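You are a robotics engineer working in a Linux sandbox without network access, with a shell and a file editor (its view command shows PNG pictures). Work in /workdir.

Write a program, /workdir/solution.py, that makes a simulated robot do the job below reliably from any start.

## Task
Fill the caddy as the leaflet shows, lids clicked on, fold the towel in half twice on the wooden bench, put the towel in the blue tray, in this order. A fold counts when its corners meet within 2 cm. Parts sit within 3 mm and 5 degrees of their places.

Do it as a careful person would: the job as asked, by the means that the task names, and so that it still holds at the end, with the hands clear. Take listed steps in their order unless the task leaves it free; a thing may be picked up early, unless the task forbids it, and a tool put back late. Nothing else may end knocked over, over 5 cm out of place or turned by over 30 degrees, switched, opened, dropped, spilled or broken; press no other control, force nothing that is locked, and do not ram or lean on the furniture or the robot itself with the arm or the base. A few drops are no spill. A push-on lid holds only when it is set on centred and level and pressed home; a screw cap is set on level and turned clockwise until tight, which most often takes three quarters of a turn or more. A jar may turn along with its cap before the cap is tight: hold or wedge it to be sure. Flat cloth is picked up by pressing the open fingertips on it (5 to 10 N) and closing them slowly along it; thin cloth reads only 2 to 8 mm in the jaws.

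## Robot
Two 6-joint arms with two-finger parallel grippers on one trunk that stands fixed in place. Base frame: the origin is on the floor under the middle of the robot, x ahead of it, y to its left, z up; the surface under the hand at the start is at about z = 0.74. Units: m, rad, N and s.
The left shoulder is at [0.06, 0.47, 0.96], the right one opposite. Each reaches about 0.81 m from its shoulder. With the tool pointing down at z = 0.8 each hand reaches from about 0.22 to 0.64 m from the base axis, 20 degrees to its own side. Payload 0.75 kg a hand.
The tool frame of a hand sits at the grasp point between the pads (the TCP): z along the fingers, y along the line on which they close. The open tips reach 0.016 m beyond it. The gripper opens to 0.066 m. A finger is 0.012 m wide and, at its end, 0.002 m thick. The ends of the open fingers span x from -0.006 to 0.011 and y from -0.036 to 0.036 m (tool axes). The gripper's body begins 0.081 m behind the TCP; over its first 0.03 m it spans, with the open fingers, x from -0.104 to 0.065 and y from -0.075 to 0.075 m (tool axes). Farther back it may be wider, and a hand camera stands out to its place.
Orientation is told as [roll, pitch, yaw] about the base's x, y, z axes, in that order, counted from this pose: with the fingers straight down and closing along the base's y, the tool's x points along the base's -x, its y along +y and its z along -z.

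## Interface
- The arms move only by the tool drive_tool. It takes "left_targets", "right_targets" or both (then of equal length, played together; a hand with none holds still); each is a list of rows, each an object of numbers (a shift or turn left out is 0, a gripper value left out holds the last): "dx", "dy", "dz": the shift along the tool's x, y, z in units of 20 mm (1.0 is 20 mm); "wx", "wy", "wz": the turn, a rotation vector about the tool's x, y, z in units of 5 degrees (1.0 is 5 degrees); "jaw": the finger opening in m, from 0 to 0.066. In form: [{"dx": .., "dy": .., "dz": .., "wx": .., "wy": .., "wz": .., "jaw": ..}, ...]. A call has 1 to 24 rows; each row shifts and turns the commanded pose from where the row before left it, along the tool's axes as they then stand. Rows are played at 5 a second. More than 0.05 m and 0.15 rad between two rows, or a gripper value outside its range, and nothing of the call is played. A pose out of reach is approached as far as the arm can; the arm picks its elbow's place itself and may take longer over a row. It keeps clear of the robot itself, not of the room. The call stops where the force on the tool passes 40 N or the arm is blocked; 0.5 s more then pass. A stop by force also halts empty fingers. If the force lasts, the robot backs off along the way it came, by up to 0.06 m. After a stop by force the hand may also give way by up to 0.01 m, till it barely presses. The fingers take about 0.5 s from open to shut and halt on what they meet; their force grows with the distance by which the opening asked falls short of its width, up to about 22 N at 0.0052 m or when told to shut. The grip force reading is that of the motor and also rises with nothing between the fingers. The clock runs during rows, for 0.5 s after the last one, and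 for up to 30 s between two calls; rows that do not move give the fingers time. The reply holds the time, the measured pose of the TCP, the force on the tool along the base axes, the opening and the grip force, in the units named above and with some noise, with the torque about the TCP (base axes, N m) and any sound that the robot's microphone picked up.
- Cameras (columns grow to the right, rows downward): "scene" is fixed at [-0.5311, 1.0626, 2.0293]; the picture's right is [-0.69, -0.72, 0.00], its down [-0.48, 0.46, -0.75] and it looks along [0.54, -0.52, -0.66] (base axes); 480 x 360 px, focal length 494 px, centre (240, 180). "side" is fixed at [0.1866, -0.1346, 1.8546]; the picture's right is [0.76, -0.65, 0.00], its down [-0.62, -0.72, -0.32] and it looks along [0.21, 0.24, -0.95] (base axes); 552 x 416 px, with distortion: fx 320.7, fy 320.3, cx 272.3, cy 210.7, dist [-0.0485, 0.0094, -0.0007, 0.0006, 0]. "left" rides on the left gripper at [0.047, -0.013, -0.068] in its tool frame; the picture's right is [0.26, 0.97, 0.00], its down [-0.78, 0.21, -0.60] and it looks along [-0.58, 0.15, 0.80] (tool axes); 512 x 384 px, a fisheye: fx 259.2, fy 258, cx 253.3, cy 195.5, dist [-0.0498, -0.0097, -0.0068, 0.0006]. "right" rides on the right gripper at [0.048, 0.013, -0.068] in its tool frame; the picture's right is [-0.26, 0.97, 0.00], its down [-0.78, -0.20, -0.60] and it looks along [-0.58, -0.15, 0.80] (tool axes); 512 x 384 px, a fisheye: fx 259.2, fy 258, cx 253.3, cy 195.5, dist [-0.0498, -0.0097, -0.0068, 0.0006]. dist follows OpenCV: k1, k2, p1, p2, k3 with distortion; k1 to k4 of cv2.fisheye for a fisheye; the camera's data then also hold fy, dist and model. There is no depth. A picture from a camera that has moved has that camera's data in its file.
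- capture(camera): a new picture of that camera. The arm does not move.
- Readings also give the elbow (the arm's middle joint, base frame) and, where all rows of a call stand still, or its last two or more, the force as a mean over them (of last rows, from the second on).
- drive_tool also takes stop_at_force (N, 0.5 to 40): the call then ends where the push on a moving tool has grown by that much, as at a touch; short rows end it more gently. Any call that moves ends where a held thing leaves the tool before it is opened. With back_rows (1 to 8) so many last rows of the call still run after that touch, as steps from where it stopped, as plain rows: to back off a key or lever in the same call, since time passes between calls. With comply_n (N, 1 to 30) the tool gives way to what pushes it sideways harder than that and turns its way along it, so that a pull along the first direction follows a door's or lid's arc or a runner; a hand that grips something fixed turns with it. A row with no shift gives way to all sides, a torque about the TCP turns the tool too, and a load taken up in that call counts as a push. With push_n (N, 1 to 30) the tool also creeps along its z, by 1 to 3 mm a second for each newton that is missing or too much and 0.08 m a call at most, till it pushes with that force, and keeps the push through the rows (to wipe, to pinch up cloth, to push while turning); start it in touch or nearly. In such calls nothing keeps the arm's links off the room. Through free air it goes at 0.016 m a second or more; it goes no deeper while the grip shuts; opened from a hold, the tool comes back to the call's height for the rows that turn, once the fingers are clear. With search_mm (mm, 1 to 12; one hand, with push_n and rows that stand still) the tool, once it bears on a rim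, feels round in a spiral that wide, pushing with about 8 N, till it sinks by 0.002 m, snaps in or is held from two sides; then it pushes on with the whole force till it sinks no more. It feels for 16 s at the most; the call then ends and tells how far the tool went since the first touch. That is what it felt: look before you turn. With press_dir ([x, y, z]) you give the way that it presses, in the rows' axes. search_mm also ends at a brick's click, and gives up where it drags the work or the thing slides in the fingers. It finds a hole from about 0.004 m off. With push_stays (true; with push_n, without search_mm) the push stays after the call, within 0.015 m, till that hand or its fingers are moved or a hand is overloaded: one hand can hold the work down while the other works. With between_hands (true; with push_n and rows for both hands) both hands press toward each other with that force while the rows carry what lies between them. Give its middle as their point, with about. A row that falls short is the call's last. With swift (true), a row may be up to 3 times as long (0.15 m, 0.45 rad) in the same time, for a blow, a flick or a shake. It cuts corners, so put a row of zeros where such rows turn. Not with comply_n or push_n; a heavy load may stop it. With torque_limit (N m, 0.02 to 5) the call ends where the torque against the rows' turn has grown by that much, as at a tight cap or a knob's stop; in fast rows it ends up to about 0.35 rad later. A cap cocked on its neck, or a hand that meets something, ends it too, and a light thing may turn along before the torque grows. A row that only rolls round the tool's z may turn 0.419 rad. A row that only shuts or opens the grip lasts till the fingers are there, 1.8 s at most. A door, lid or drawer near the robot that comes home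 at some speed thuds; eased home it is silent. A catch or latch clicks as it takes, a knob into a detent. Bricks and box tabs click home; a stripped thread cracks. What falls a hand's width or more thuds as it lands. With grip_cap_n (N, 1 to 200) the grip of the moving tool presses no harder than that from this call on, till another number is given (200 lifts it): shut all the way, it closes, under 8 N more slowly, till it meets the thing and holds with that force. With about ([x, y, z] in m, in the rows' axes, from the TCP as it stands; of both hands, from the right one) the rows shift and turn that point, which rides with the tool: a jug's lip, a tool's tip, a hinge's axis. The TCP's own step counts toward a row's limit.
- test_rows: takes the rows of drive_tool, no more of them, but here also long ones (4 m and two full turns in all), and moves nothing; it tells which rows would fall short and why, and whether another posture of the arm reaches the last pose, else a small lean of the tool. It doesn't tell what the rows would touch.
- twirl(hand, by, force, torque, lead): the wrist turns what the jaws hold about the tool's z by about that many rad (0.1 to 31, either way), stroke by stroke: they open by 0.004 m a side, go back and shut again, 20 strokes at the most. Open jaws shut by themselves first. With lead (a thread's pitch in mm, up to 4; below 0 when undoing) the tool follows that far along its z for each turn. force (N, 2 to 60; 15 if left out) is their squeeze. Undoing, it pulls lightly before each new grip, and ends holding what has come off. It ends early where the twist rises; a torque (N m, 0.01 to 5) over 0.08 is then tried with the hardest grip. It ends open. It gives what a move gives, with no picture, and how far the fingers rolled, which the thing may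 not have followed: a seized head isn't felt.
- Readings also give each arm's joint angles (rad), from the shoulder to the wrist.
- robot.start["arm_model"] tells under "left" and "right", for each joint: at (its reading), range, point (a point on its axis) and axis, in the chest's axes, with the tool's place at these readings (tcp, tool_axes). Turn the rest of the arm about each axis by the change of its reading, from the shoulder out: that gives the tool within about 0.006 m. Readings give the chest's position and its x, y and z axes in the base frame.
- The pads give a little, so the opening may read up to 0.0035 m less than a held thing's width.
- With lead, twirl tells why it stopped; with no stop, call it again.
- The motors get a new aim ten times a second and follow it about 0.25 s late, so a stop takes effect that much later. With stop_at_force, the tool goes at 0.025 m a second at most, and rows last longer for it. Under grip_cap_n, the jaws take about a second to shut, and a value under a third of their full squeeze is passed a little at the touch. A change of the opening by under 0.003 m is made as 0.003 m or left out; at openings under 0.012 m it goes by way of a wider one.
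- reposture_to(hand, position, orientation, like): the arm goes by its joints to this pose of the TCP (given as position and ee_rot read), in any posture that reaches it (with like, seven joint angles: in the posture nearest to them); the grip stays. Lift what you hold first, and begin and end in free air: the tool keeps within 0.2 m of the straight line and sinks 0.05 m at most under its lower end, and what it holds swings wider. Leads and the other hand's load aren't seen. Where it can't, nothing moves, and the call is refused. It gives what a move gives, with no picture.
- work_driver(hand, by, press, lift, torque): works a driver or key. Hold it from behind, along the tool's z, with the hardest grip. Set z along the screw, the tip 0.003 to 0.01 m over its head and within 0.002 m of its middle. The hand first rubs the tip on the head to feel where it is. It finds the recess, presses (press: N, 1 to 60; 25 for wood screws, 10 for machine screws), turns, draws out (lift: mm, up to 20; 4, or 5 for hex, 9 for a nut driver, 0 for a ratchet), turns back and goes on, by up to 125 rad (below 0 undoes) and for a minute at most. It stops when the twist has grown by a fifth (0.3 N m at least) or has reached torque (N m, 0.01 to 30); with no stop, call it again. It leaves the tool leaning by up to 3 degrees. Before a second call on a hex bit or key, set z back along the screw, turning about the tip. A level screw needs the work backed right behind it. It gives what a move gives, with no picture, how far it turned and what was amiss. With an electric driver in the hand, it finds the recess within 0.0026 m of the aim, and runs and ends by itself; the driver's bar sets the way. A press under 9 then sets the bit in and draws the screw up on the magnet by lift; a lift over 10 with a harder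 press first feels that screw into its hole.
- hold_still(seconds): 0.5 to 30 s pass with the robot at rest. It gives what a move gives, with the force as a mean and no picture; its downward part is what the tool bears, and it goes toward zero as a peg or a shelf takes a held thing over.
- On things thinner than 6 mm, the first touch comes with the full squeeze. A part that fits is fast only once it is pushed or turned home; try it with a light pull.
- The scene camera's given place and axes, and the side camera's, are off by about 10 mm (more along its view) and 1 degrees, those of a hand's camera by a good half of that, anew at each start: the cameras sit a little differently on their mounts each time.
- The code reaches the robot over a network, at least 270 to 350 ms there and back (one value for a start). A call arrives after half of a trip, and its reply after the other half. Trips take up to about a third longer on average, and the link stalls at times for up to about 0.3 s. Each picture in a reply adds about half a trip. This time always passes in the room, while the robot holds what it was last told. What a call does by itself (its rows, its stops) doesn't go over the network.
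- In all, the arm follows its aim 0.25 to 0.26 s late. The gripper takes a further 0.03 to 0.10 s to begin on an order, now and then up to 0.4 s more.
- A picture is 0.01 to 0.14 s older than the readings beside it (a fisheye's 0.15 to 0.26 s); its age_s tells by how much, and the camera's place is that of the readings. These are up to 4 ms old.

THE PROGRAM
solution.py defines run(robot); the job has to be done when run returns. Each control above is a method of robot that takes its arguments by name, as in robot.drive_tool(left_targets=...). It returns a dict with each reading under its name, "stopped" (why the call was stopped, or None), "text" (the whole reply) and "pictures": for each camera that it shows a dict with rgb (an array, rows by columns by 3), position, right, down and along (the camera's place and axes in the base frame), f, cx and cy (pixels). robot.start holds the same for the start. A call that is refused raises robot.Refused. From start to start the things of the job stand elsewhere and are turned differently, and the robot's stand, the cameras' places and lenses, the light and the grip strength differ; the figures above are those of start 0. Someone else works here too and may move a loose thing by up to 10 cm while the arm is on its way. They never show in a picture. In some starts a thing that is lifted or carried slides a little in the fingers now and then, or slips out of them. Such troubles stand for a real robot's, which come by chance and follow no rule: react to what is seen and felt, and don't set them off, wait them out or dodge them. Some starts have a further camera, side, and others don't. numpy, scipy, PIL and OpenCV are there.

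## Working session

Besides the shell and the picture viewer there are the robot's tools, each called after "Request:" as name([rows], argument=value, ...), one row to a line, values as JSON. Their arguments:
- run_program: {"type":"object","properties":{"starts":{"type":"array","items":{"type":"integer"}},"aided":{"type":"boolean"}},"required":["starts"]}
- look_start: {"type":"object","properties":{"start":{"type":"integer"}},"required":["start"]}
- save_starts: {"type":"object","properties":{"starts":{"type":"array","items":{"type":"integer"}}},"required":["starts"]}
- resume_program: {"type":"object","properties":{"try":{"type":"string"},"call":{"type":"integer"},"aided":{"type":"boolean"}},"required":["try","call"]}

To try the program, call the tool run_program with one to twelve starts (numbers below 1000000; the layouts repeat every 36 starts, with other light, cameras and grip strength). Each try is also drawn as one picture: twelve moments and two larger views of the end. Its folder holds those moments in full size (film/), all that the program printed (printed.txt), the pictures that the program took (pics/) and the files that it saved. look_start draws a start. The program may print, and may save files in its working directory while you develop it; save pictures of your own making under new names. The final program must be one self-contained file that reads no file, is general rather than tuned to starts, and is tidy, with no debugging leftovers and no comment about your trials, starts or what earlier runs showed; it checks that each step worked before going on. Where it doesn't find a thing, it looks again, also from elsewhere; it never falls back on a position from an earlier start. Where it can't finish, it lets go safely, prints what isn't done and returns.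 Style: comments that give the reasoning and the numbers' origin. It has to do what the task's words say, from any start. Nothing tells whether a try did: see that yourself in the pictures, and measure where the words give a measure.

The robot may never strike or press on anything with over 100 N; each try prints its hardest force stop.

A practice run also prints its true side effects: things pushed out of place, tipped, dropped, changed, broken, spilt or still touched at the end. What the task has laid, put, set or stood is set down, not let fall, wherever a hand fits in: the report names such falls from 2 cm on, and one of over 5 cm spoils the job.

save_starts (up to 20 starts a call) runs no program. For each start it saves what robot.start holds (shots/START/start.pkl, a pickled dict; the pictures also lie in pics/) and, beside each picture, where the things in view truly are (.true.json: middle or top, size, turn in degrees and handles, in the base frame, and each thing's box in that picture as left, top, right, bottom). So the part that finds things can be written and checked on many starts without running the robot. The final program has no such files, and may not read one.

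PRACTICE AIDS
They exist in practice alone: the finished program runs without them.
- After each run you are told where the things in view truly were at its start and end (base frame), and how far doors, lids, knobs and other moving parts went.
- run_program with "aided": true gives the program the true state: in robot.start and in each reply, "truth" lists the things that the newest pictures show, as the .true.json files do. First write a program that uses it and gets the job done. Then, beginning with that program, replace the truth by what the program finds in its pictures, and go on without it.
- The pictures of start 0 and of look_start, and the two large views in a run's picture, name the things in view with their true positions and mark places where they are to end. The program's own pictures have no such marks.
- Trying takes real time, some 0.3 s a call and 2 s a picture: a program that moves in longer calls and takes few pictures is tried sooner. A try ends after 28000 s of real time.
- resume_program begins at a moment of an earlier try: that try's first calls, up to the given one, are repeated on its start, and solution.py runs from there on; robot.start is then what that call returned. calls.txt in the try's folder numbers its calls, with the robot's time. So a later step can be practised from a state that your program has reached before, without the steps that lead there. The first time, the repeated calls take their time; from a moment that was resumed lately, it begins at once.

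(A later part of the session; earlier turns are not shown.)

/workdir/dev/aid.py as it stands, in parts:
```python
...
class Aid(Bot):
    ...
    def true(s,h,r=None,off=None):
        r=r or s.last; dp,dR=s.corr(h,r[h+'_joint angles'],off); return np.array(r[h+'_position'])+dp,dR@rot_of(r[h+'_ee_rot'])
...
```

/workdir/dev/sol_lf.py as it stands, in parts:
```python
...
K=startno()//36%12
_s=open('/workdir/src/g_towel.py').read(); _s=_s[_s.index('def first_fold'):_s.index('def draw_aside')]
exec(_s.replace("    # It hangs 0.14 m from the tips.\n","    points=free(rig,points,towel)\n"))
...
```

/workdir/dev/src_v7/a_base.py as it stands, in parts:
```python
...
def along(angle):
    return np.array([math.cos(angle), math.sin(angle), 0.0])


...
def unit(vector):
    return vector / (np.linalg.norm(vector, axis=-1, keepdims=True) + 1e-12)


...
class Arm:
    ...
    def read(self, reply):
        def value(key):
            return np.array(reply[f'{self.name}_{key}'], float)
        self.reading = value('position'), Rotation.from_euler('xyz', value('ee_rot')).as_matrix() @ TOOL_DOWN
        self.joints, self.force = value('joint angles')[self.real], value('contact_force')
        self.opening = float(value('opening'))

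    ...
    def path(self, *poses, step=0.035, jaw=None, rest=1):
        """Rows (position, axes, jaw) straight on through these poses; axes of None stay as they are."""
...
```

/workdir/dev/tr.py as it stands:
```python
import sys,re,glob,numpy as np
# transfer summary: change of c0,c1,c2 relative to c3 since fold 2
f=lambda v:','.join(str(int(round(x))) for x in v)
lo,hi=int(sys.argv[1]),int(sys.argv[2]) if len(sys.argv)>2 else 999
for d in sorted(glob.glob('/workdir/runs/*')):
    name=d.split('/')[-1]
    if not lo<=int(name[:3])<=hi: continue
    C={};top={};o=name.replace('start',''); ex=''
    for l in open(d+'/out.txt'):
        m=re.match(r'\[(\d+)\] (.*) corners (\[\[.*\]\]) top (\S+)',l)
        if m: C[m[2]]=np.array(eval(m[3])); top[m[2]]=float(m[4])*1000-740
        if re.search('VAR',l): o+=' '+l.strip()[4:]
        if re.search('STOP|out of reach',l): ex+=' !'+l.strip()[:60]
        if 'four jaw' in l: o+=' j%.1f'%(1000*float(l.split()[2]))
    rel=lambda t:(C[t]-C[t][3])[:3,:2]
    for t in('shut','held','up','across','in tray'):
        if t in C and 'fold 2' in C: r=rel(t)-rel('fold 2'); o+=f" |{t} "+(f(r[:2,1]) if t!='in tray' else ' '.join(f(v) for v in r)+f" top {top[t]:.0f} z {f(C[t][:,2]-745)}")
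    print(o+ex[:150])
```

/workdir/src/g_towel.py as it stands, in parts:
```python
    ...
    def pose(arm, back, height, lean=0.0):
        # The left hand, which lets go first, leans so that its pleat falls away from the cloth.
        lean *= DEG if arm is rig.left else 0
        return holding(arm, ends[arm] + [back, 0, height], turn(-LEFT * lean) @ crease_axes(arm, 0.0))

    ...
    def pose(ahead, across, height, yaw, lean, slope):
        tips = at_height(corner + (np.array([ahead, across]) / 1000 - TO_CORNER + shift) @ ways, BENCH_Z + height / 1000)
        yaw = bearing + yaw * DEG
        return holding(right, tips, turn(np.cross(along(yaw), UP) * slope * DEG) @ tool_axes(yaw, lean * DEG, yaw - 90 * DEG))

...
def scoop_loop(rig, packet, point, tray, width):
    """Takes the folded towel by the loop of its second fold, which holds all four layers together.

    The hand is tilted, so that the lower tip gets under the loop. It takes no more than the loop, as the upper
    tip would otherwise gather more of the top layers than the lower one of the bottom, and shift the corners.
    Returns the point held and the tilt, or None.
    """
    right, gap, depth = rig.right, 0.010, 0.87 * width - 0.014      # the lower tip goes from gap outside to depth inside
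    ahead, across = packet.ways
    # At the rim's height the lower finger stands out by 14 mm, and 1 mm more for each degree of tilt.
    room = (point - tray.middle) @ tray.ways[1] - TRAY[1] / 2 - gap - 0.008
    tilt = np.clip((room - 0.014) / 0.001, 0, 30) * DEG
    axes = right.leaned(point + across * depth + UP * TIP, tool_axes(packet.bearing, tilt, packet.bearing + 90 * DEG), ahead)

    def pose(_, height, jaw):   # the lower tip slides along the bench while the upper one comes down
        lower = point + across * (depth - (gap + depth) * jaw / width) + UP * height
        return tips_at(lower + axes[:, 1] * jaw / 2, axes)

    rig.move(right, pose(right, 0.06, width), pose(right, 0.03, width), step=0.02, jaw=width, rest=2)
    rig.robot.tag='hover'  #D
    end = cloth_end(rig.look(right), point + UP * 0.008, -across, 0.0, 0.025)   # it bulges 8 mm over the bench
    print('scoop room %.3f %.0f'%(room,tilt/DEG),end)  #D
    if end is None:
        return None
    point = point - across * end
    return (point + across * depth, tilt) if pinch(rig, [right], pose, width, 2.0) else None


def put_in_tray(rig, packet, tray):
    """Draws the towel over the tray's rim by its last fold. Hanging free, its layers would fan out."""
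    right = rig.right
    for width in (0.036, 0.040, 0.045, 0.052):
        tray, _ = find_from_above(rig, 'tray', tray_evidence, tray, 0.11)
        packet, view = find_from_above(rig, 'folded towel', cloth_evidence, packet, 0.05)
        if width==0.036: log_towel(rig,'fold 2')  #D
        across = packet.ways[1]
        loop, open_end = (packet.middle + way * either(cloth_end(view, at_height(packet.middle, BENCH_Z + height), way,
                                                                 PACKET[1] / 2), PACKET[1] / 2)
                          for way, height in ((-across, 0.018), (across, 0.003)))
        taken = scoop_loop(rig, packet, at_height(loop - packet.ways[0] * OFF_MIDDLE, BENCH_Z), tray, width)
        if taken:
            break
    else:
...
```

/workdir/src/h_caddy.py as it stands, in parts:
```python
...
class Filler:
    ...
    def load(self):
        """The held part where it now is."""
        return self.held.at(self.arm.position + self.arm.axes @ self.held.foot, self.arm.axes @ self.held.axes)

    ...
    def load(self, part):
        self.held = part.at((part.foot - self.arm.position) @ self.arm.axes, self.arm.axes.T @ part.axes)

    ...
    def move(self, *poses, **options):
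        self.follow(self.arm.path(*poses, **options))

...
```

```bash
cd /workdir; python dev/gp.py 73 75 2>&1 | cut -c1-150; python dev/tr.py 67 72 | cut -c1-200; grep -n "for width in\|gap, depth" dev/src_v*/g_towel.py
```

```text
073_208 n1 shift -45  -1  -1 x  28 | hand [ -69. -202.] z 20 21 jaw 8.0 7.6 top 35 c0-c3 [-1 11] c0-c1 [-3  4] br -2.1 end 1 Fz 24 0
073_207 n1 shift -40  -1  -1 x  17 | hand [ -67. -201.] z 18 18 jaw 9.0 8.4 top 33 c0-c3 [6 9] c0-c1 [-2  1] br -4.7 end 5 Fz 30 1
073_206 n1 shift -37   0  -1 x  25 | hand [ -69. -200.] z 17 16 jaw 9.0 8.8 top 37 c0-c3 [3 8] c0-c1 [-3  7] br -1.0 end 5 Fz 26 0
073_201 n1 shift -35 -12  -3 x  16 | hand [ -38. -210.] z 19 21 jaw 8.8 3.6 top 33 c0-c3 [-2 11] c0-c1 [-5  9] br 0.0 end 6 Fz 31 1
073_204 n1 shift -34   3   1 x  31 | hand [ -59. -204.] z 18 19 jaw 7.8 7.4 top 32 c0-c3 [-5 11] c0-c1 [-4  7] br -0.5 end 5 Fz 23 0
074_214 n1 shift -34   1   1 x  28 | hand [ -57. -209.] z 18 19 jaw 8.5 8.2 top 33 c0-c3 [-1 11] c0-c1 [5 1] br 2.6 end -0 Fz 24 0 7
074_216 n1 shift -34  -9  -4 x  20 | hand [ -76. -190.] z 20 18 jaw 4.6 3.0 top 33 c0-c3 [1 5] c0-c1 [-3  3] br -3.6 end 4 Fz 17 0 2
074_222 n1 shift -33  -8  -6 x  20 | hand [ -76. -199.] z 20 20 jaw 3.6 3.2 top 31 c0-c3 [-5  7] c0-c1 [-2  4] br -3.1 end 3 Fz 15 0 2
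073_205 n1 shift -32 -12  -6 x   8 | hand [ -28. -194.] z 18 15 jaw 4.2 3.2 top 36 c0-c3 [ 47 -21] c0-c1 [ 6 -2] br 2.6 end 6 Fz 15 1
073_202 n1 shift -30 -13 -11 x  11 | hand [ -64. -191.] z 17 14 jaw 4.0 4.0 top 30 c0-c3 [10 -2] c0-c1 [ 0 -1] br 1.0 end 5 Fz 12 0
073_200 n1 shift -29  -9  -7 x  16 | hand [ -70. -189.] z 17 12 jaw 4.6 3.0 top 29 c0-c3 [-2  2] c0-c1 [-6  2] br -2.1 end 4 Fz 19 0
074_213 n1 shift -23  -4   0 x  18 | hand [ -60. -208.] z 28 22 jaw 9.9 9.7 top 28 c0-c3 [1 6] c0-c1 [ 3 -1] br 0.0 end 1 Fz 10 1 4
073_209 n1 shift -22   1  -1 x  20 | hand [ -55. -191.] z 17 13 jaw 8.4 8.1 top 36 c0-c3 [2 7] c0-c1 [-3  2] br -1.6 end 5 Fz 17 1
074_217 n1 shift -18  -4  -1 x  13 | hand [ -72. -204.] z 26 20 jaw 3.3 3.0 top 29 c0-c3 [3 0] c0-c1 [-3  0] br -1.6 end 5 Fz 12 1 2
074_212 n1 shift -16  -4  -1 x  15 | hand [ -66. -189.] z 17 15 jaw 10.3 9.9 top 34 c0-c3 [-3 11] c0-c1 [-2 22] br 0.0 end 3 Fz 15 0 4
075_227 n1 shift -15  -7  -2 x   7 | hand [-101. -202.] z 34 28 jaw 11.5 3.5 top 34 c0-c3 [-4 19] c0-c1 [1 3] br -2.6 end -12 Fz 10 1
074_211 n2 shift -14   1  -1 x  15 | hand [ -62. -196.] z 25 19 jaw 3.1 2.7 top 45 c0-c3 [ 7 -2] c0-c1 [-3 -2] br -2.1 end 5 Fz 11 1 2
074_218 n1 shift -14  -5  -3 x   9 | hand [ -65. -195.] z 18 17 jaw 8.4 7.8 top 34 c0-c3 [ 1 14] c0-c1 [-3  5] br 0.0 end 1 Fz 21 0 4
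075_231 n1 shift -13   2   0 x  -1 | hand [-114. -194.] z 20 16 jaw 3.9 3.1 top 29 c0-c3 [ 2 11] c0-c1 [-4 18] br -5.7 end 3 Fz 11 1
074_215 n1 shift -12 -10  -5 x   0 | hand [ -70. -202.] z 27 22 jaw 3.9 3.4 top 26 c0-c3 [2 4] c0-c1 [-4  8] br -1.0 end 3 Fz 10 1 7
075_229 n1 shift -11   0  -1 x   5 | hand [-119. -200.] z 22 15 jaw 4.9 4.2 top 29 c0-c3 [ 18 -14] c0-c1 [-4 14] br 0.0 end 5 Fz 8 1
075_224 n1 shift  -9 -11  -8 x  -1 | hand [ -92. -214.] z 24 17 jaw 4.3 2.9 top 36 c0-c3 [2 5] c0-c1 [ 3 -3] br -0.5 end 1 Fz 10 0
075_230 n1 shift  -8  -4  -3 x   1 | hand [ -94. -200.] z 23 19 jaw 3.2 3.0 top 39 c0-c3 [2 5] c0-c1 [-4  7] br -0.5 end 1 Fz 12 0
075_234 n1 shift  -8   1  -1 x   7 | hand [ -92. -182.] z 23 16 jaw 8.4 3.4 top 41 c0-c3 [  1 -18] c0-c1 [-9 -5] br 0.0 end -0 Fz 8 0
074_219 n1 shift  -7  -1  -1 x   2 | hand [ -66. -197.] z 25 17 jaw 5.3 4.0 top 40 c0-c3 [3 6] c0-c1 [ 0 32] br -0.5 end -2 Fz 9 1 4
074_221 n1 shift  -7   2   1 x  14 | hand [ -89. -194.] z 22 17 jaw 5.7 3.0 top 32 c0-c3 [4 9] c0-c1 [-1 -2] br -4.7 end -0 Fz 11 1 7
073_199 n1 shift  -6   2  -5 x   7 | hand [ -36. -197.] z 24 26 jaw 8.0 7.6 top 39 c0-c3 [0 5] c0-c1 [-4  8] br 0.5 end 3 Fz 20 1
075_223 n4 shift  -6   2  -6 x   6 | hand [ -89. -173.] z 25 17 jaw 4.4 2.2 top 27 c0-c3 [8 2] c0-c1 [0 6] br 0.5 end 1 Fz 12 1
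075_228 n1 shift  -6  -8  -8 x   7 | hand [ -87. -207.] z 27 23 jaw 2.0 1.6 top 43 c0-c3 [2 2] c0-c1 [ 2 -5] br -0.5 end -6 Fz 12 0
073_210 n1 shift  -5   5   1 x   3 | hand [ -66. -199.] z 15 13 jaw 9.4 9.2 top 33 c0-c3 [-3 12] c0-c1 [2 8] br -1.0 end 5 Fz 21 0
073_203 n1 shift  -1   4   1 x  11 | hand [ -47. -191.] z 18 17 jaw 8.5 8.3 top 30 c0-c3 [ -1 -13] c0-c1 [ -2 -11] br 2.6 end 1 Fz 24 1
075_232 n1 shift  -1  -1  -1 x   4 | hand [-104. -202.] z 25 19 jaw 4.3 3.1 top 35 c0-c3 [-4 14] c0-c1 [-1 -1] br -5.2 end 2 Fz 8 0
075_225 n1 shift   0  13  -5 x -13 | hand [-112. -187.] z 23 19 jaw 4.4 3.9 top 30 c0-c3 [12 -4] c0-c1 [16 42] br -2.6 end 5 Fz 10 1
075_226 n1 shift   0   4   1 x   0 | hand [ -95. -200.] z 22 18 jaw 3.6 3.0 top 34 c0-c3 [ 1 10] c0-c1 [3 4] br -2.1 end -1 Fz 12 0
075_233 n1 shift   0   4  -2 x  -6 | hand [ -95. -202.] z 24 20 jaw 4.5 3.4 top 34 c0-c3 [-2 11] c0-c1 [-4 17] br 0.5 end -4 Fz 11 1
067_198 {w=56,tilt=30,gap=10,d=46,h=3.5,push=8} j3.1 |held -2,-1 |across -10,-4 |in tray 9,-15 2,-10 1,-9 top 48 z 3,4,2,1
068_198 {w=42,tilt=35,gap=9,d=23} j3.4 |held -15,0 |across -16,-1 |in tray 25,-15 1,-2 -1,-1 top 55 z 1,5,2,1
069_198 {w=50,tilt=30,gap=8,d=42,h=2.0,push=8} j6.5 |held 0,0 |across -6,0 |in tray 27,-6 1,1 -2,-4 top 45 z 7,16,22,17
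070_198 {w=46,tilt=30,gap=8,d=38,h=3.0,push=8,fwd=20} j7.7 |held -1,0 |across -2,-1 |in tray 4,-2 0,-1 -1,-1 top 42 z 3,4,2,1
071_198 {w=36,tilt=30,gap=10,d=17.3,fwd=-30} j2.9 |held 1,1 |across -1,0 |in tray -1,-2 -2,0 -2,-4 top 59 z 26,13,18,11
072_198 {w=36,tilt=30,gap=10,d=17.3,fwd=30} j2.6 |held -7,0 |across -5,1 |in tray 10,-4 -1,1 -2,1 top 58 z 2,4,2,1
dev/src_v5/g_towel.py:228:    right, gap, depth = rig.right, 0.010, 0.87 * width - 0.014      # the lower tip goes from gap outside to depth inside
dev/src_v5/g_towel.py:252:    for width in (0.036, 0.040, 0.045, 0.052):
dev/src_v6/g_towel.py:232:    right, gap, depth = rig.right, 0.010, 0.87 * width - 0.014      # the lower tip goes from gap outside to depth inside
dev/src_v6/g_towel.py:256:    for width in (0.036, 0.040, 0.045, 0.052):
dev/src_v7/g_towel.py:247:    right, gap, depth = rig.right, 0.010, 0.87 * width - 0.014      # the lower tip goes from gap outside to depth inside
dev/src_v7/g_towel.py:271:    for width in (0.036, 0.040, 0.045, 0.052):
```

```bash
cd /workdir; ls runs/080_start311 runs/080_start311/film; cat runs/080_start311/printed.txt; ls dev; cat src/i_run.py
```

```text
runs/080_start311:
calls.txt
film
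film.png
pics
printed.txt
solution.py

runs/080_start311/film:
00_0s.png
01_24s.png
02_60s.png
03_87s.png
04_110s.png
05_142s.png
06_181s.png
07_228s.png
08_284s.png
09_357s.png
10_453s.png
11_539s.png
Done: the caddy is filled and the folded towel lies in the tray.
__pycache__
ac.py
addviews.py
aid.py
build.py
build_v7.py
c1.py
c2.py
cache
cal_0.pkl
cal_108.pkl
cal_36.pkl
cal_72.pkl
cam.py
cams005.pkl
cams_start.pkl
cl.py
cs.py
dl.py
e1.py
e2.py
e3.py
ed.py
en.pkl
en.py
ep.py
f1.py
f1s.py
f2.py
fake.py
fe.py
fit0.py
g1.py
g2.py
g3.py
g4.py
g_pinned.py
gp.py
h1.py
h2.py
h_caddy_old.py
hv.py
in1.py
in2.py
k1.py
k2.py
k3.pkl
k3.py
k4.py
kin.py
laid.py
lay.py
lf.py
lib0.py
lv.py
m1.py
o.sh
o0
o1
p1.py
paints.pkl
pk.py
plot.py
pn.py
pp.py
ps.sh
q1.py
q10.py
q11.py
q12.py
q13.py
q14.py
q15.py
q16.py
q17.py
q18.py
q2.py
q20.py
q21.py
q22.py
q23.py
q24.py
q25.py
q3.py
q4.py
q5.py
q6.py
q7.py
q8.py
q9.py
queue.json
rel.py
replay.py
res.py
rl.py
rm.py
rp.py
sc.py
sc2.pkl
sc2.py
sheet.py
sol_all.py
sol_flip.py
sol_lf.py
sol_mid.py
sol_one.py
sol_parts.py
sol_peel.py
sol_pin.py
sol_probe.py
sol_probe2.py
sol_rel.py
sol_stat.py
sol_towel.py
sol_tr.py
sol_tw.py
src_v1
src_v2
src_v3
src_v4
src_v5
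src_v6
src_v7
st.py
sw.py
t1.py
t2.py
t3.py
t4.py
t5.py
tint.pkl
tint.py
tr.py
tr2.py
tv.py
tv2.py
ty.py
v1.py
v2.py
v3.py
var.py
w1.py
w2.py
w3.py
w4.py
wv.py
wv2.py
x.py


# ---------------------------------------------------------------- the job

def let_go(rig, filler):
    """Sets down what the hands hold and takes them up, clear of the work."""
    try:
        if filler.item:
            filler.put_down()
        arms = [arm for arm in rig.arms if arm.jaw < 0.001 and not filler.item]     # shut on the towel
        if arms:
            rig.play({arm: arm.path(holding(arm, at_height(arm.goal[0], BENCH_Z + 0.035), arm.goal[1]), step=0.012)
                      for arm in arms}, free=False)
            release_cloth(rig, arms)
        rig.play({arm: arm.path(holding(arm, at_height(arm.goal[0], max(arm.goal[0][2], 0.95)), arm.goal[1]), step=0.015)
                  for arm in rig.arms})
    except (Trouble, rig.robot.Refused) as trouble:
        print(f'The hands could not be cleared: {trouble}.')


def run(robot):
    rig = Rig(robot)
    filler = Filler(rig)
    undone = ['filling the caddy', 'the first fold', 'the second fold', 'putting the towel in the tray']
    try:
        filler.fill()
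        undone.pop(0)
        ends, tray = first_fold(rig, filler.caddy)
        undone.pop(0)
        packet, corners_meet = second_fold(rig, draw_aside(rig, ends, tray))
        undone.pop(0)
        put_in_tray(rig, packet, tray)
        print('Done: the caddy is filled and the folded towel lies in the tray.' if corners_meet else
              "The caddy is filled and the towel is in the tray, but the second fold's corners were not seen to meet.")
    except (Trouble, robot.Refused) as trouble:
        print(f"Stopped, as {trouble}. Not done: {', '.join(undone)}.")
        let_go(rig, filler)
```

```bash
cd /workdir; cat src/h_caddy.py
```

```text
# ---------------------------------------------------------------- room for the left hand

GRIP_POINT = np.array([0.003, 0, 0.008])    # the middle of the pads, in tool axes
# Boxes round the gripper's body (tool axes, mm): its rail, the bracket across it, the camera, the motor and wrist.
BODY = np.array([[[-30, -75, -111], [30, 75, -74]], [[-104, -30, -140], [65, 30, -81]],
                 [[35, -28, -95], [65, 3, -60]], [[-45, -45, -240], [45, 45, -111]]]) / 1000


def grip_pose(point, yaw, lean):
    axes = tool_axes(yaw, lean)
    return point - axes @ GRIP_POINT, axes


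def yaw_of(axes):
    return angle_of(axes[:, 1]) - 90 * DEG


def hand_gap(points, opening):
    """How far these points (tool axes) are from the hand."""
    body = np.maximum(np.maximum(BODY[:, 0] - points[:, None], points[:, None] - BODY[:, 1]), 0)
    x, y, z = points[:, 0], np.abs(points[:, 1]) - opening / 2, points[:, 2]
    levels, *bounds = FINGER[::-1].T / 1000
    x0, x1, y0, y1 = (np.interp(z, levels, bound) for bound in bounds)
    finger = np.maximum([np.maximum(x0 - x, x - x1), np.maximum(y0 - y, y - y1), z - TIP], 0)
    return np.minimum(np.linalg.norm(body, axis=2).min(1), np.linalg.norm(finger, axis=0))


def surfaces(things):
    return np.vstack([thing.world(thing.hull()) for thing in things])


def room(pose, opening, points, rise=0.0):
    """The least gap from the hand to these points or the bench, in this pose and on the way up from it."""
    position, axes = pose
    points = points[np.linalg.norm((points - position)[:, :2], axis=1) < 0.22] - position
    points = np.vstack([points - UP * z for z in np.arange(0, rise + 1e-6, 0.012)])
    lowest = position[2] + (BODY * axes[2]).min(1).sum(1).min()
    return hand_gap(points @ axes, opening).min(initial=lowest - BENCH_Z)


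def reaches(arm, position, axes, spare=SPARE_REACH):
    """Whether the arm gets to this pose with its elbow up, its wrist well bent and no joint near its end."""
    if arm.spare_reach(position, axes) < spare:
        return False
    wrist = position - axes[:, 2] * arm.hand_length - arm.shoulder
    bearing = angle_of(wrist)
    joints, reached = arm.solve(position, axes, np.array([-bearing, 0.4, 1.4, 0, 1.2, wrap(yaw_of(axes) - bearing)]))
    return (reached and math.hypot(*wrist[:2]) > 0.13 and joints[4] > 0.2 and abs(joints[3]) < 1.1
            and (arm.limits[2:, 0] + 0.12 < joints[2:]).all() and (joints[2:] < arm.limits[2:, 1] - 0.12).all()
            and not arm.meets_body(joints))


def best_yaw(arm, point, lean, usual, opening, points, rise, spare=SPARE_REACH):
    """The most room that the hand can have at this point, up to 10 mm, and the yaw nearest the usual one for it."""
    best = -1.0, None
    for aside in sorted(range(-170, 181, 10), key=abs):
        if best[0] >= 0.010 - abs(aside) * 2e-5:
            break
        position, axes = grip_pose(point, usual + aside * DEG, lean)
        merit = min(room((position, axes), opening, points, rise), 0.010) - abs(aside) * 2e-5
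        if merit > best[0] and reaches(arm, position + UP * rise, axes, spare - 0.01) and reaches(arm, position, axes, spare):
            best = merit, usual + aside * DEG
    return best


def way_over(arm, pose, points, below):
    """Poses that lead up and across to over this one, clear of the points. The load hangs so far below the TCP."""
    (start, first), (end, last) = arm.goal, pose
    # The wrist cannot roll past the way that points back at the shoulder, so it turns the other way round.
    bearings = [angle_of(position - arm.shoulder) for position in (start, end)]
    yaws = [bearing + wrap(yaw_of(axes) - bearing) for bearing, axes in zip(bearings, (first, last))]
    tilts = [turn_of(about_z(-yaw) @ axes @ TOOL_DOWN) for yaw, axes in zip(yaws, (first, last))]
    way = []
    for t in np.linspace(0, 1, 9):
        axes = about_z(yaws[0] + (yaws[1] - yaws[0]) * t) @ turn(tilts[0] + (tilts[1] - tilts[0]) * t) @ TOOL_DOWN
        way.append((start + (end - start) * t, axes))
    under = np.any([np.linalg.norm((points - position)[:, :2], axis=1) < 0.06 for position, _ in way], 0)
    level = min(max(start[2], end[2], points[under, 2].max(initial=BENCH_Z) + below + 0.018), 1.06)
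    while level < 1.05 and min(room((at_height(position, level), axes), OPEN, points) for position, axes in way) < 0.015:
        level += 0.015
    poses = []
    for position, axes in way:
        position = at_height(position, level)
        while arm.spare_reach(position, axes) < 0.002:      # higher up the arm reaches less far
            position = position - unit((position - arm.shoulder) * [1, 1, 0]) * 0.003
        poses.append((position, axes))
    return poses


# ---------------------------------------------------------------- what goes where

class Item:
    """A step of the leaflet: the part, the hole that it goes to, and how it is held and set."""

    def __init__(self, name, outline, colour, hole, grip, rise=0.0, entry=Caddy.TOP - Caddy.FLOOR):
        self.part = Part(name, outline, colour)
        self.place = Caddy.HOLES[hole] + UP * rise    # its foot when home, in the caddy's axes
        self.grip = grip        # the pads hold it this far over its foot
        self.entry = entry      # it starts to enter the hole, or to go over the neck, this far from home
        self.is_lid = rise > 0
        self.wide, self.loose = 2 * self.part.radius + 0.018, 2 * self.part.radius + 0.007    # to take it, to let it go
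        self.rise = self.part.height - grip + 0.025     # so much higher, the fingertips are clear of it
        self.home = False

    def fills(self, opening):
        return -0.004 < opening - 2 * self.part.radius < 0.002     # the pads give a little


def leaflet_steps():
    """As the leaflet shows them, with the label in front: bottles at the back, shakers, then red and blue lids."""
    return ([Item('syrup bottle', BOTTLE, 'orange', 0, 0.062), Item('oil bottle', BOTTLE, 'yellow', 1, 0.062),
             Item('sugar shaker', SHAKER, 'white', 2, 0.040), Item('cocoa shaker', SHAKER, 'brown', 3, 0.040)]
            + [Item('bottle lid', BOTTLE_LID, 'red', hole, 0.020, 0.0893, 0.0112) for hole in (0, 1)]
            + [Item('shaker lid', SHAKER_LID, 'blue', hole, 0.0115, 0.0561, 0.008) for hole in (2, 3)])


def label_share(view, caddy, others):
    """How much of the caddy's front is white where the label belongs; None if the view doesn't show that."""
    points = caddy.world([[-caddy.HALF, y, z] for y in np.linspace(-0.04, 0.04, 15) for z in (0.012, 0.017, 0.022)])
    eye = view.camera.position
    pixels = view.camera.project(points)
    shown = (sample(view.clear, pixels, cv2.BORDER_CONSTANT) > 0.99) & unblocked(points, eye, others, 0.003)
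    if caddy.local(eye)[0] > -caddy.HALF or np.linalg.norm(pixels[21] - pixels[23]) < 2.0 or shown.mean() < 0.4:
        return None
    # The sides lie in shadow, so it is told by its want of colour and not by its brightness.
    return np.mean(sample(view.tint[..., 0], pixels[shown]) < 0.06)


# ---------------------------------------------------------------- filling the caddy

# The left hand's lookouts over the parts: place, yaw and lean. All are above the leaflet's ridge.
PART_LOOKOUTS = [((0.54, 0.46, 1.04), 0, 20), ((0.46, 0.50, 1.03), 0, 0), ((0.28, 0.46, 1.03), 0, 0)]
MORE_LOOKOUTS = [((0.40, 0.32, 1.03), 40, 0), ((0.56, 0.34, 1.04), 30, 15), ((0.55, 0.58, 1.04), -30, 15),
                 ((0.38, 0.60, 1.03), -30, 0)]
# Leans for a grip, best first, and the reach to be spared with each. The farthest parts need the last ones.
LEANS = ([(lean * DEG, SPARE_REACH) for lean in (15, 20, 25, 10, 30, 35, 5, 0, 40, 45, 50)]
         + [(lean * DEG, 0.004) for lean in (35, 40, 45, 50, 55, 60)])
UPRIGHT = (0.012, 0.012, 1e-4)      # how far a standing part may seem to be tilted, by the camera's error (rad)
PARTS_AREA = np.array([0.54, 0.42, BENCH_Z]), (0.36, 0.30)     # the bench's left half: middle and half sizes


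class Astray(Trouble):
    """Something isn't where it was last seen: a new look may help."""


class Filler:
    """The left hand's work on the caddy, and what it knows of the things there."""

    def __init__(self, rig):
        self.rig, self.arm, self.items = rig, rig.left, leaflet_steps()
        self.caddy = self.leaflet = None
        self.oriented = False               # whether the caddy's front is known
        self.loose = {}                     # item -> its part where it stands on the bench
        self.item = self.held = None        # what is in the hand, and its part in the tool's axes

    # -------- the things

    def things(self, but=None):
        return [*filter(None, [self.caddy, self.leaflet]), *(part for item, part in self.loose.items() if item is not but)]

    @property
    def load(self):
        """The held part where it now is."""
        return self.held.at(self.arm.position + self.arm.axes @ self.held.foot, self.arm.axes @ self.held.axes)

    @load.setter
    def load(self, part):
        self.held = part.at((part.foot - self.arm.position) @ self.arm.axes, self.arm.axes.T @ part.axes)

    def look_out(self, lookouts):
        views = []
        for place, yaw, lean in lookouts:
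            self.move((np.array(place), tool_axes(yaw * DEG, lean * DEG)), rest=2)
            self.rig.robot.tag='parts'  #D
            views.append(self.rig.look(self.arm))
            if self.item:
                views[-1].hide(surfaces([self.load]))
        return views

    def find_all(self, views):
        """Looks for the caddy and the loose parts in these views. True if all of them are there."""
        middle, slack = PARTS_AREA
        guess = either(self.caddy, FilledCaddy(Caddy(middle), [])).at(middle - AHEAD * 0.1)
        caddy = find_block(views, guess, (0.26, 0.24), 42 * DEG)
        if caddy is None:
            return False
        self.caddy, self.loose = caddy, {}
        wanted = [item for item in self.items if not item.home and item is not self.item]
        # White is the least telling paint, so the sugar comes after all that has a white label.
        for item in sorted(wanted, key=lambda item: (item.is_lid, item.part.colour == 'white')):
            part = find_part(views, item.part, self.things(), middle, slack)
            if part:
                self.loose[item] = part
        return len(self.loose) == len(wanted)

    def look_over(self, views=()):
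        """Finds everything anew, from above."""
        self.rise()
        views = [*views, *self.look_out(PART_LOOKOUTS)]
        if not self.find_all(views):
            self.find_all(views + self.look_out(MORE_LOOKOUTS))
        for t in self.things(): tell(self.rig,'found',t,0,self.rig.robot.truth)  #D

    def find_front(self):
        """Turns the caddy's axes so that the label is in front, looking at one side after the other."""
        if self.caddy is None:
            raise Astray('the caddy is nowhere to be seen')
        for quarter in (0, 2, 1, 3):
            bearing = angle_of(self.caddy.axes[:, 0]) + quarter * 90 * DEG
            caddy, share = self.caddy.at(self.caddy.foot, about_z(bearing)), None
            for aslant in (0, 45, -45, 60, -60):
                yaw, back = bearing + aslant * DEG, 0.05 + abs(aslant) / 900
                pose = grip_pose(at_height(caddy.world([-caddy.HALF, 0, 0]) - along(yaw) * back, 0.93), yaw, 10 * DEG)
                if share is None and reaches(self.arm, *pose) and room(pose, OPEN, surfaces(self.things())) > 0.02:
                    self.travel(pose)
                    self.rig.robot.tag='label'  #D
                    view, others = self.rig.look(self.arm), list(self.loose.values())
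                    found, agrees = fit(view, caddy, others, (0.004, 0.004, 0.002), (0.01, 0.01, 0.02))
                    share = label_share(view, found, others) if agrees > 0.55 else None
                    print('label',quarter,aslant,agrees,share)  #D
            if either(share, 0.0) > 0.4:
                self.caddy, self.oriented = caddy, True
                return
        raise Astray("the caddy's label is nowhere to be seen")

    # -------- moving

    def move(self, *poses, **options):
        self.follow(self.arm.path(*poses, **options))

    def follow(self, rows, free=True):
        arm, item = self.arm, self.item
        done = self.rig.play({arm: rows}, free)
        if item and not item.fills(arm.opening):
            show(self.rig,arm,'LOST')  #D
            self.item = self.held = None
            self.rig.grip([arm], [item.wide] * 3)
            raise Astray(f'the {item.part.name} slipped out of the fingers')
        if not done and 'out of reach' not in self.rig.text:
            raise Astray('the left hand met something')

    def travel(self, pose, jaw=None):
        below = -(self.arm.axes @ self.held.foot)[2] if self.item else TIP
        poses = way_over(self.arm, pose, surfaces(self.things()), below)
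        self.move(*poses, pose, step=0.03, jaw=jaw, rest=2)

    def rise(self):
        """Goes straight up, over everything on the bench."""
        position, axes = self.arm.goal
        if position[2] < 1.0:
            self.move(way_over(self.arm, (at_height(position, 1.02), axes), np.zeros((0, 3)), 0)[-1], rest=0)

    def sink(self, pose, heights):
        """Comes down to so high over the pose, step by step.

        A joint that turns back sticks for 2 to 4 mm, but steps that all go down bring the miss under 1 mm.
        """
        for height in heights:
            for _ in range(3):
                self.move((pose[0] + UP * height, pose[1]), step=0.012)
                if self.arm.position[2] < pose[0][2] + height * 1.2 + 0.0018:
                    break

    def press(self, pose, height, push=0.0):
        """Takes the load down to so high over the pose, where it may meet something. Returns how high it stays."""
        end = pose[0] + UP * height, pose[1]
        self.follow(self.arm.path(end, step=0.005, rest=0) + [(*end, 0.0, push)] * (2 if push else 1), free=False)
        print('   press',round(height,4),push,((self.load.foot-pose[0]-pose[1]@self.held.foot)*1000).round(1),self.arm.force,self.arm.opening)  #D
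        return (self.load.foot - pose[0] - pose[1] @ self.held.foot)[2]

    def holding_over(self, foot, yaw):
        """The pose with this yaw in which the held part stands upright on that foot."""
        axes = tool_axes(yaw, self.lean)
        axes = turn(np.cross(axes @ self.held.axes[:, 2], UP)) @ axes
        return foot - axes @ self.held.foot, axes

    @property
    def lean(self):
        return math.asin(-self.held.axes[0, 2])

    # -------- taking a part

    def set_yaw(self, item, lean):
        """Room and yaw for setting the item in. The camera is best on the caddy's front side, over the low shakers."""
        point = self.caddy.world(item.place) + UP * item.grip
        others = [thing for thing in self.things(item) if thing is not self.caddy] + self.caddy.pieces()
        others = [thing for thing in others if np.linalg.norm((thing.foot - point)[:2]) > 0.01]     # but the lid's vessel
        return best_yaw(self.arm, point, lean, angle_of(self.caddy.axes[:, 0]), item.loose, surfaces(others), 0.06)

    def plan_grip(self, item):
        """Yaw and lean for taking the item, and whether it can go into the caddy in that grip."""
        arm, point, points = self.arm, self.loose[item].world(UP * item.grip), surfaces(self.things(item))
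        plans = []
        for lean, spare in LEANS:
            gap, yaw = best_yaw(arm, point, lean, angle_of(point - arm.shoulder), item.wide, points, item.rise, spare)
            if yaw is None:
                continue
            gap -= abs(lean - LEANS[0][0]) * 0.003
            strain = max(0.0, SPARE_REACH - arm.spare_reach(*grip_pose(point, yaw, lean)))
            plans.append((0.4 * (gap - strain / 5), yaw, lean, False))      # a second grip has to win some room
            if gap > 0.003 and lean < 36 * DEG:
                plans.append((min(gap, self.set_yaw(item, lean)[0] + 0.003), yaw, lean, True))
                if plans[-1][0] > 0.008:
                    break
        if not plans:
            raise Trouble(f'the {item.part.name} is out of reach')
        return max(plans)[1:]

    def pick_up(self, item, yaw, lean):
        part, others = self.loose[item], self.things(item)
        above = grip_pose(part.foot + UP * (item.grip + item.rise), yaw, lean)
        self.travel(above, item.wide)
        self.rig.robot.tag='above'  #D
        view = self.rig.look(self.arm)
        part, agrees = max((fit(view, part, others, (slack, slack, 0.003), UPRIGHT) for slack in (0.004, 0.008)),
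                           key=lambda pair: pair[1])
        tell(self.rig,'above',part,agrees)  #D
        if agrees < 0.58:   # two thirds or more of a part's edges show where it is, half at most where it isn't
            raise Astray(f'the {part.name} has moved')
        for heights in ((0.012, 0.005, 0.0), (0.025, 0.012, 0.005, 0.0), (0.025, 0.012, 0.005, 0.0)):
            self.sink(grip_pose(part.foot + UP * item.grip, yaw, lean), heights)
            self.rig.robot.tag='at'  #D
            part, agrees = fit(self.rig.look(self.arm), part, others, (0.002, 0.002, 0.0015), UPRIGHT)
            tell(self.rig,'at',part,agrees)  #D
            if agrees < 0.5:
                raise Astray(f'the {part.name} has moved')
            self.load = part
            miss = self.held.world(UP * item.grip) - GRIP_POINT
            print('   grip miss',(miss*1000).round(1))  #D
            if (np.abs(miss) < [0.002, 0.0035, 0.0028]).all():
                break
        else:
            raise Astray(f'the fingers do not get round the {part.name}')
        self.rig.grip([self.arm], [item.loose - 0.003, 0, 0, 0])
        self.item, self.held = item, self.held.at(self.held.foot - [0, miss[1], 0])     # the pads centre it
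        del self.loose[item]
        self.move((self.arm.goal[0] + UP * 0.02, None), step=0.01)

    def release(self, gap):
        """Lets go and rises. The fingers share out the gap that they have to the neighbours."""
        item, self.item, self.held = self.item, None, None
        self.rig.grip([self.arm], [item.loose + max(0.0, gap - 0.0035)] * 3)
        self.move((self.arm.goal[0] + UP * item.rise, None), step=0.015)

    def see_load(self, view):
        """Measures how the part sits in the fingers: it may have slid down or swung between the pads."""
        arm = self.arm
        fits = [fit(view, self.load, [], (0.002 * size, 0.0005, 0.003 * size), (0.012, 0.04 * size, 1e-4), arm.axes,
                    arm.position + arm.axes @ GRIP_POINT) for size in (1, 3)]
        part, agrees = fits[1] if fits[1][1] > fits[0][1] + 0.08 else fits[0]
        tell(self.rig,'held',part,agrees); before=self.held  #D
        if agrees > 0.45:
            self.load = part
        print('    slid',((self.held.foot-before.foot)*1000).round(1),round(self.lean/DEG,1),[round(f[1],2) for f in fits])  #D

    def put_down(self):
        """Stands the held part on the nearest free spot of the bench that is within easy reach."""
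        arm, item, points = self.arm, self.item, surfaces(self.things())
        # The towel lies right of y = 0.31; the bench's left edge is 0.65 m from its middle.
        spots = np.mgrid[0.32:0.66:0.02, 0.35:self.rig.bench[1] + 0.60:0.02, BENCH_Z:1].reshape(3, -1).T
        gaps = np.array([np.linalg.norm((points - spot)[:, :2], axis=1).min() for spot in spots])
        # In the most leaned grips the hand is nowhere farther than a few millimetres from the bench itself.
        enough = min(0.006, room(grip_pose(UP * (BENCH_Z + item.grip), 0, self.lean), item.wide, points) - 0.001)
        for spot in spots[np.argsort(np.linalg.norm(spots - self.load.foot, axis=1) + 8 * np.maximum(0.055 - gaps, 0))]:
            gap, yaw = best_yaw(arm, spot + UP * item.grip, self.lean, angle_of(spot - arm.shoulder), item.wide, points, 0.06)
            if gap > enough:
                break
        else:
            raise Trouble(f'there is no room to put the {item.part.name} down')
        self.travel(self.holding_over(spot + UP * 0.03, yaw))
        self.rig.robot.tag='park'  #D
        self.see_load(self.rig.look(arm))
        pose = self.holding_over(spot, yaw)
        self.sink(pose, (0.016, 0.010))
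        for height in (0.004, 0.0, -0.004, -0.008):     # the bench's height is known to some 5 mm only
            if self.press(pose, height) > height + 0.0025:
                break
        self.loose[item] = item.part.at(at_height(self.load.foot, BENCH_Z))
        self.press(pose, (self.load.foot - spot)[2])
        self.release(gap)

    # -------- setting it in

    def sight(self, slack):
        """Where the held part's foot belongs. One picture shows both, so the camera's own error drops out."""
        item, view = self.item, self.rig.look(self.arm)
        self.see_load(view)
        others = [self.load, *self.loose.values()]
        caddy, whole = fit(view, self.caddy, others, slack, (0.012, 0.012, 0.025))
        tell(self.rig,'caddy',caddy,whole)  #D
        # The parts have a millimetre of play in their holes, so the one thing that takes the load is fitted alone.
        place = caddy.world(item.place)
        base, *rest = sorted(caddy.pieces(), key=lambda thing: np.linalg.norm((thing.foot - place)[:2]))
        swing = 1e-4 if item.is_lid else 0.01
        found, agrees = fit(view, base, rest + others, (0.001,) * 3, (0.008, 0.008, swing), pivot=place)
        tell(self.rig,'vessel',found,agrees)  #D
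        if whole < 0.42 or max(whole, agrees) < 0.56:      # in the wrong place, half of the edges agree at most
            raise Astray('the caddy has moved')
        print('   off',((self.load.foot-place)*1000).round(1),'place',place)  #D
        return caddy, found.world(base.local(place)) if agrees > 0.5 else place

    def enter(self, place, yaw, aside):
        """Starts the part into its hole or over its neck. Returns the pose in which it is home, or None if it catches."""
        item = self.item
        # The arm gives outward when it presses, so an aim 1 mm inward is the middle of what goes in.
        aim = place - unit((place - self.arm.shoulder) * [1, 1, 0]) * 0.001 + aside
        pose = self.holding_over(aim, yaw)
        for _ in range(3):
            self.sink(pose, item.entry + np.array([0.009, 0.006, 0.003]))
            print('   gate',((self.load.foot-aim-UP*item.entry)*1000).round(1))  #D
            if np.linalg.norm((self.load.foot - aim)[:2]) < 0.0012:
                break
        depth = min(0.005, item.entry / 2)
        self.press(pose, item.entry - 0.001)
        return pose if self.press(pose, item.entry - depth) < item.entry - depth / 2 else None

    def push_home(self, pose):
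        """True once a lid has clicked, which takes 6 to 16 N, or a vessel stands on its hole's floor."""
        if not self.item.is_lid:
            self.press(pose, 0.005)
            for push in (2, 6):
                if self.press(pose, 0.0, push) < 0.003:
                    return True
            # Close to its own body the robot holds the hand back. What is well in its hole slides home by itself.
            return self.arm.force[2] < 6 and self.press(pose, 0.0) < 0.010
        for push in (4, 10, 16, 22):
            if 'snap' not in self.rig.text:
                self.press(pose, 0.0, push)
        return 'snap' in self.rig.text

    def check_home(self, item, place):
        for _ in range(3):
            self.rig.robot.tag='after'  #D
            part, agrees = fit(self.rig.look(self.arm), item.part.at(place), self.things(), (0.004, 0.004, 0.003), UPRIGHT)
            tell(self.rig,'after',part,agrees)  #D
            if agrees > 0.45:
                item.home = True
                self.caddy.inside = self.caddy.inside + [item.part.at(item.place)]
                return
            self.move((self.arm.goal[0] + UP * 0.015, None), jaw=OPEN, rest=2)     # a finger may still be on it
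        raise Astray(f'the {part.name} has not stayed in its place')

    def set_in(self):
        item = self.item
        gap, yaw = self.set_yaw(item, self.lean)
        print('set',gap,yaw and np.degrees(yaw))  #D
        if gap < 0.001:
            return self.put_down()
        # The first look is from over everything in the caddy, in case that has been moved.
        self.caddy = self.caddy.at(at_height(self.caddy.foot, BENCH_Z))
        place = self.caddy.world(item.place)
        level = max(place[2] + item.entry + 0.035, surfaces([self.caddy])[:, 2].max() + 0.018)
        self.travel(self.holding_over(at_height(place, level), yaw))
        self.rig.robot.tag='over'  #D
        caddy, place = self.sight((0.006, 0.006, 0.003))
        self.caddy = caddy.at(caddy.foot, about_z(angle_of(caddy.axes[:, 0])))
        for attempt in range(6):
            self.sink(self.holding_over(place + UP * item.entry, yaw), (0.022, 0.013))
            caddy, place = self.sight((0.004, 0.004, 0.002))
            # A picture tells little of the distance, so the height stays as first seen.
            self.caddy = caddy.at(at_height(caddy.foot, self.caddy.foot[2]), about_z(angle_of(caddy.axes[:, 0])))
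            pose = self.enter(place, yaw, along(attempt * 2.4) * 0.0012 * (attempt > 1))
            if pose and self.push_home(pose):
                self.press(pose, (self.load.foot - place)[2])   # eases off, so that the hand doesn't jerk on opening
                self.release(gap)
                return self.check_home(item, place)
            print('CAUGHT')  #D
            self.follow(self.arm.path((self.arm.goal[0] + UP * (item.entry + 0.01 - (self.load.foot - place)[2]), None),
                                      step=0.008), free=False)
        self.put_down()

    # -------- the whole step

    def keep_trying(self, step, done):
        """Repeats the step until it is done, looking everything over whenever something has gone astray."""
        trouble = None
        for _ in range(8):
            try:
                if trouble:
                    self.look_over()
                    trouble = None
                step()
            except Astray as error:
                print('ASTRAY',error)  #D
                trouble = error
            if done():
                return
        raise either(trouble, Trouble('a part does not go home'))

    def bring(self, item):
        if self.item is None:
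            if item not in self.loose:
                raise Astray(f'the {item.part.name} is nowhere to be seen')
            yaw, lean, direct = self.plan_grip(item)
            print('plan',item.part.name,self.loose[item].foot,round(yaw/DEG),round(lean/DEG),direct,self.rig.robot.last['t'])  #D
            self.pick_up(item, yaw, lean)
            if not direct:
                return self.put_down()
        self.set_in()

    def get_bearings(self, views):
        """Finds the leaflet, the caddy and the parts, and which way round the caddy stands."""
        self.leaflet = find_block(views, Leaflet(self.rig.bench + [0.2, 0.02, 0]), (0.15, 0.2), 21 * DEG)
        self.look_over(views[::2])
        self.keep_trying(self.find_front, lambda: self.oriented)

    def fill(self):
        self.get_bearings(survey(self.rig))
        for item in self.items:
            self.keep_trying(lambda: self.bring(item), lambda: item.home)
        self.rise()
```

```bash
cd /workdir; cat dev/lf.py | head -40; cat dev/sol_all.py; grep -n "class Leaflet" -A22 src/c_shapes.py; grep -h "pinned True" -l runs/0[78]*/out.txt | tr '\n' ' '
```

```text
import sys,re,glob,os,numpy as np,pickle
for d in sorted(glob.glob('/workdir/runs/*')):
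    if int(d.split('/')[-1][:3])<int(sys.argv[1]) or not os.path.exists(d+'/log.pkl'): continue
    L=pickle.load(open(d+'/log.pkl','rb')); T=[t for r in [L['start']]+[e['reply'] for e in L['log']] for t in r.get('truth') or [] if 'leaflet' in t['name']]
    W=[t for r in [L['start']]+[e['reply'] for e in L['log']] for t in r.get('truth') or [] if t['name']=='towel']
    if not T: continue
    s=int(d.split('start')[-1]); m=np.linalg.norm(np.array(T[-1]['centre'])-T[0]['centre'])
    if m>0.002 or len(sys.argv)>2 and s%36==int(sys.argv[2]): print(d[-12:],s%36,T[0]['centre'],T[0]['yaw'],T[-1]['centre'],T[-1]['yaw'],'%.0f'%(m*1000),W[0]['own_corners'][1:3],{k:v for k,v in T[0].items() if k in('size','tilt')})
exec(open('/workdir/dev/x.py').read())
whole=run
def run(robot):
    sp=Spy(robot)
    try: whole(sp)
    finally: sp.save()
163:class Leaflet(Solid):
164-    """A sheet that stands like a tent, its ridge along y."""
165-    DEPTH, HALF, HEIGHT = 0.0965, 0.21, 0.265
166-    name = 'leaflet'
167-
168-    def local_gap(self, points):
169-        slope = unit(np.array([self.HEIGHT, self.DEPTH]))
170-        roof = (np.abs(points[..., 0]) - self.DEPTH) * slope[0] + points[..., 2] * slope[1]
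171-        return np.maximum(np.maximum(roof, points[..., 2] - self.HEIGHT), np.abs(points[..., 1]) - self.HALF)
172-
173-    def front(self, y, share):
174-        return [self.DEPTH * (share - 1), y, self.HEIGHT * share]
175-
176-    def edges(self, eye):
177-        corners = [self.front(side * self.HALF, share) for side, share in ((1, 1), (1, 0), (-1, 0), (-1, 1))]
178-        return [line(a, b, 0.01) for a, b in zip(corners, corners[1:])]
179-
180-    def hull(self):
181-        front = np.array([self.front(y, share) for y in np.linspace(-1, 1, 15) * self.HALF for share in np.linspace(0, 1, 24)])
182-        return np.vstack([front, front * [-1, 1, 1]])
183-
184-    def marks(self):
185-        ends, across = (-self.HALF, self.HALF), np.linspace(-0.19, 0.19, 9)
runs/081_start2003/out.txt runs/081_start2005/out.txt runs/081_start2007/out.txt runs/081_start2009/out.txt 
```

```bash
cd /workdir; cat > dev/lg.py <<'E'
exec(open('/workdir/dev/x.py').read())
seen={}
for f in sorted(glob.glob('/workdir/shots/*/start.pkl')):
    n=int(f.split('/')[-2]); 
    import json
    T=[t for j in glob.glob(os.path.dirname(f)+'/pics/*.true.json') for t in (lambda d:d if isinstance(d,list) else d.get('things',d))(json.load(open(j)))]
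    W=[t for t in T if t['name']=='towel']; F=[t for t in T if 'leaflet' in t['name']]
    if W and F and n%36 not in seen: seen[n%36]=W[0],F[0]
for d in sorted(glob.glob('/workdir/runs/0[67]*/log.pkl')+glob.glob('/workdir/runs/081*/log.pkl')):
    n=int(d.split('start')[-1].split('/')[0])
    if n%36 in seen: continue
    L=pickle.load(open(d,'rb')); A=[t for r in [L['start']]+[e['reply'] for e in L['log']] for t in r.get('truth') or []]
    W=[t for t in A if t['name']=='towel']; F=[t for t in A if 'leaflet' in t['name']]
    if W and F and W[0]['lies_open']>0.95: seen[n%36]=W[0],F[0]
out=[]
for k,(w,f) in sorted(seen.items()):
    C=np.array(w['own_corners']); c=np.array(f['centre']); a=along((f['yaw']+90)*DEG); b=np.cross(UP,a)
    foot=[c-a*0.0965+b*s*0.21 for s in(-1,0,1)]
    e=unit(C[2]-C[1]); n=np.cross(e,UP)
    g=[((p-C[1])@n*1000,(p-C[1])@e*1000) for p in foot]
    out.append((min(x[0] for x in g),k,[(int(x),int(y)) for x,y in g]))
for o in sorted(out)[:12]: print(o[1],o[2])
print(len(out))
E
python dev/lg.py
```

```text
23 [(83, -5), (34, 198), (-14, 402)]
27 [(11, 12), (3, 221), (-3, 431)]
22 [(-1, 38), (7, 248), (16, 457)]
29 [(2, 48), (26, 256), (50, 465)]
25 [(4, 56), (24, 265), (44, 474)]
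19 [(29, -47), (24, 162), (18, 372)]
12 [(26, 45), (54, 253), (81, 461)]
21 [(26, 60), (59, 267), (93, 475)]
34 [(36, 43), (33, 253), (30, 463)]
1 [(34, -6), (45, 203), (57, 413)]
35 [(56, 47), (45, 257), (35, 467)]
2 [(37, 88), (56, 297), (75, 507)]
36
```

```bash
cd /workdir; python - <<'E'
import re
s=open('src/g_towel.py').read()
s=s.replace("""    right, gap, depth = rig.right, 0.010, 0.87 * width - 0.014      # the lower tip goes from gap outside to depth inside
""","""    right, gap = rig.right, 0.010       # the lower tip goes from gap outside to depth inside, under the upper one
    depth = 0.87 * width - gap
""")
s=s.replace("""    rig.move(right, pose(right, 0.06, width), pose(right, 0.03, width), step=0.02, jaw=width, rest=2)
""","""    # Opened wider, the fingers don't hide the loop's edge.
    rig.move(right, pose(right, 0.06, width), pose(right, 0.036, width), step=0.02, jaw=width + 0.014, rest=2)
""")
s=s.replace("for width in (0.036, 0.040, 0.045, 0.052):","for width in (0.038, 0.042, 0.047, 0.052):").replace("if width==0.036:","if width==0.038:")
open('src/g_towel.py','w').write(s)
E
cp dev/sol_all.py solution.py; python - <<'E'
want=[9,10,13,15,17,20,28,25,31,32,23,24]
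print([2016+k for k in want], 2016%36)
E
```

```text
[2025, 2026, 2029, 2031, 2033, 2036, 2044, 2041, 2047, 2048, 2039, 2040] 0
```

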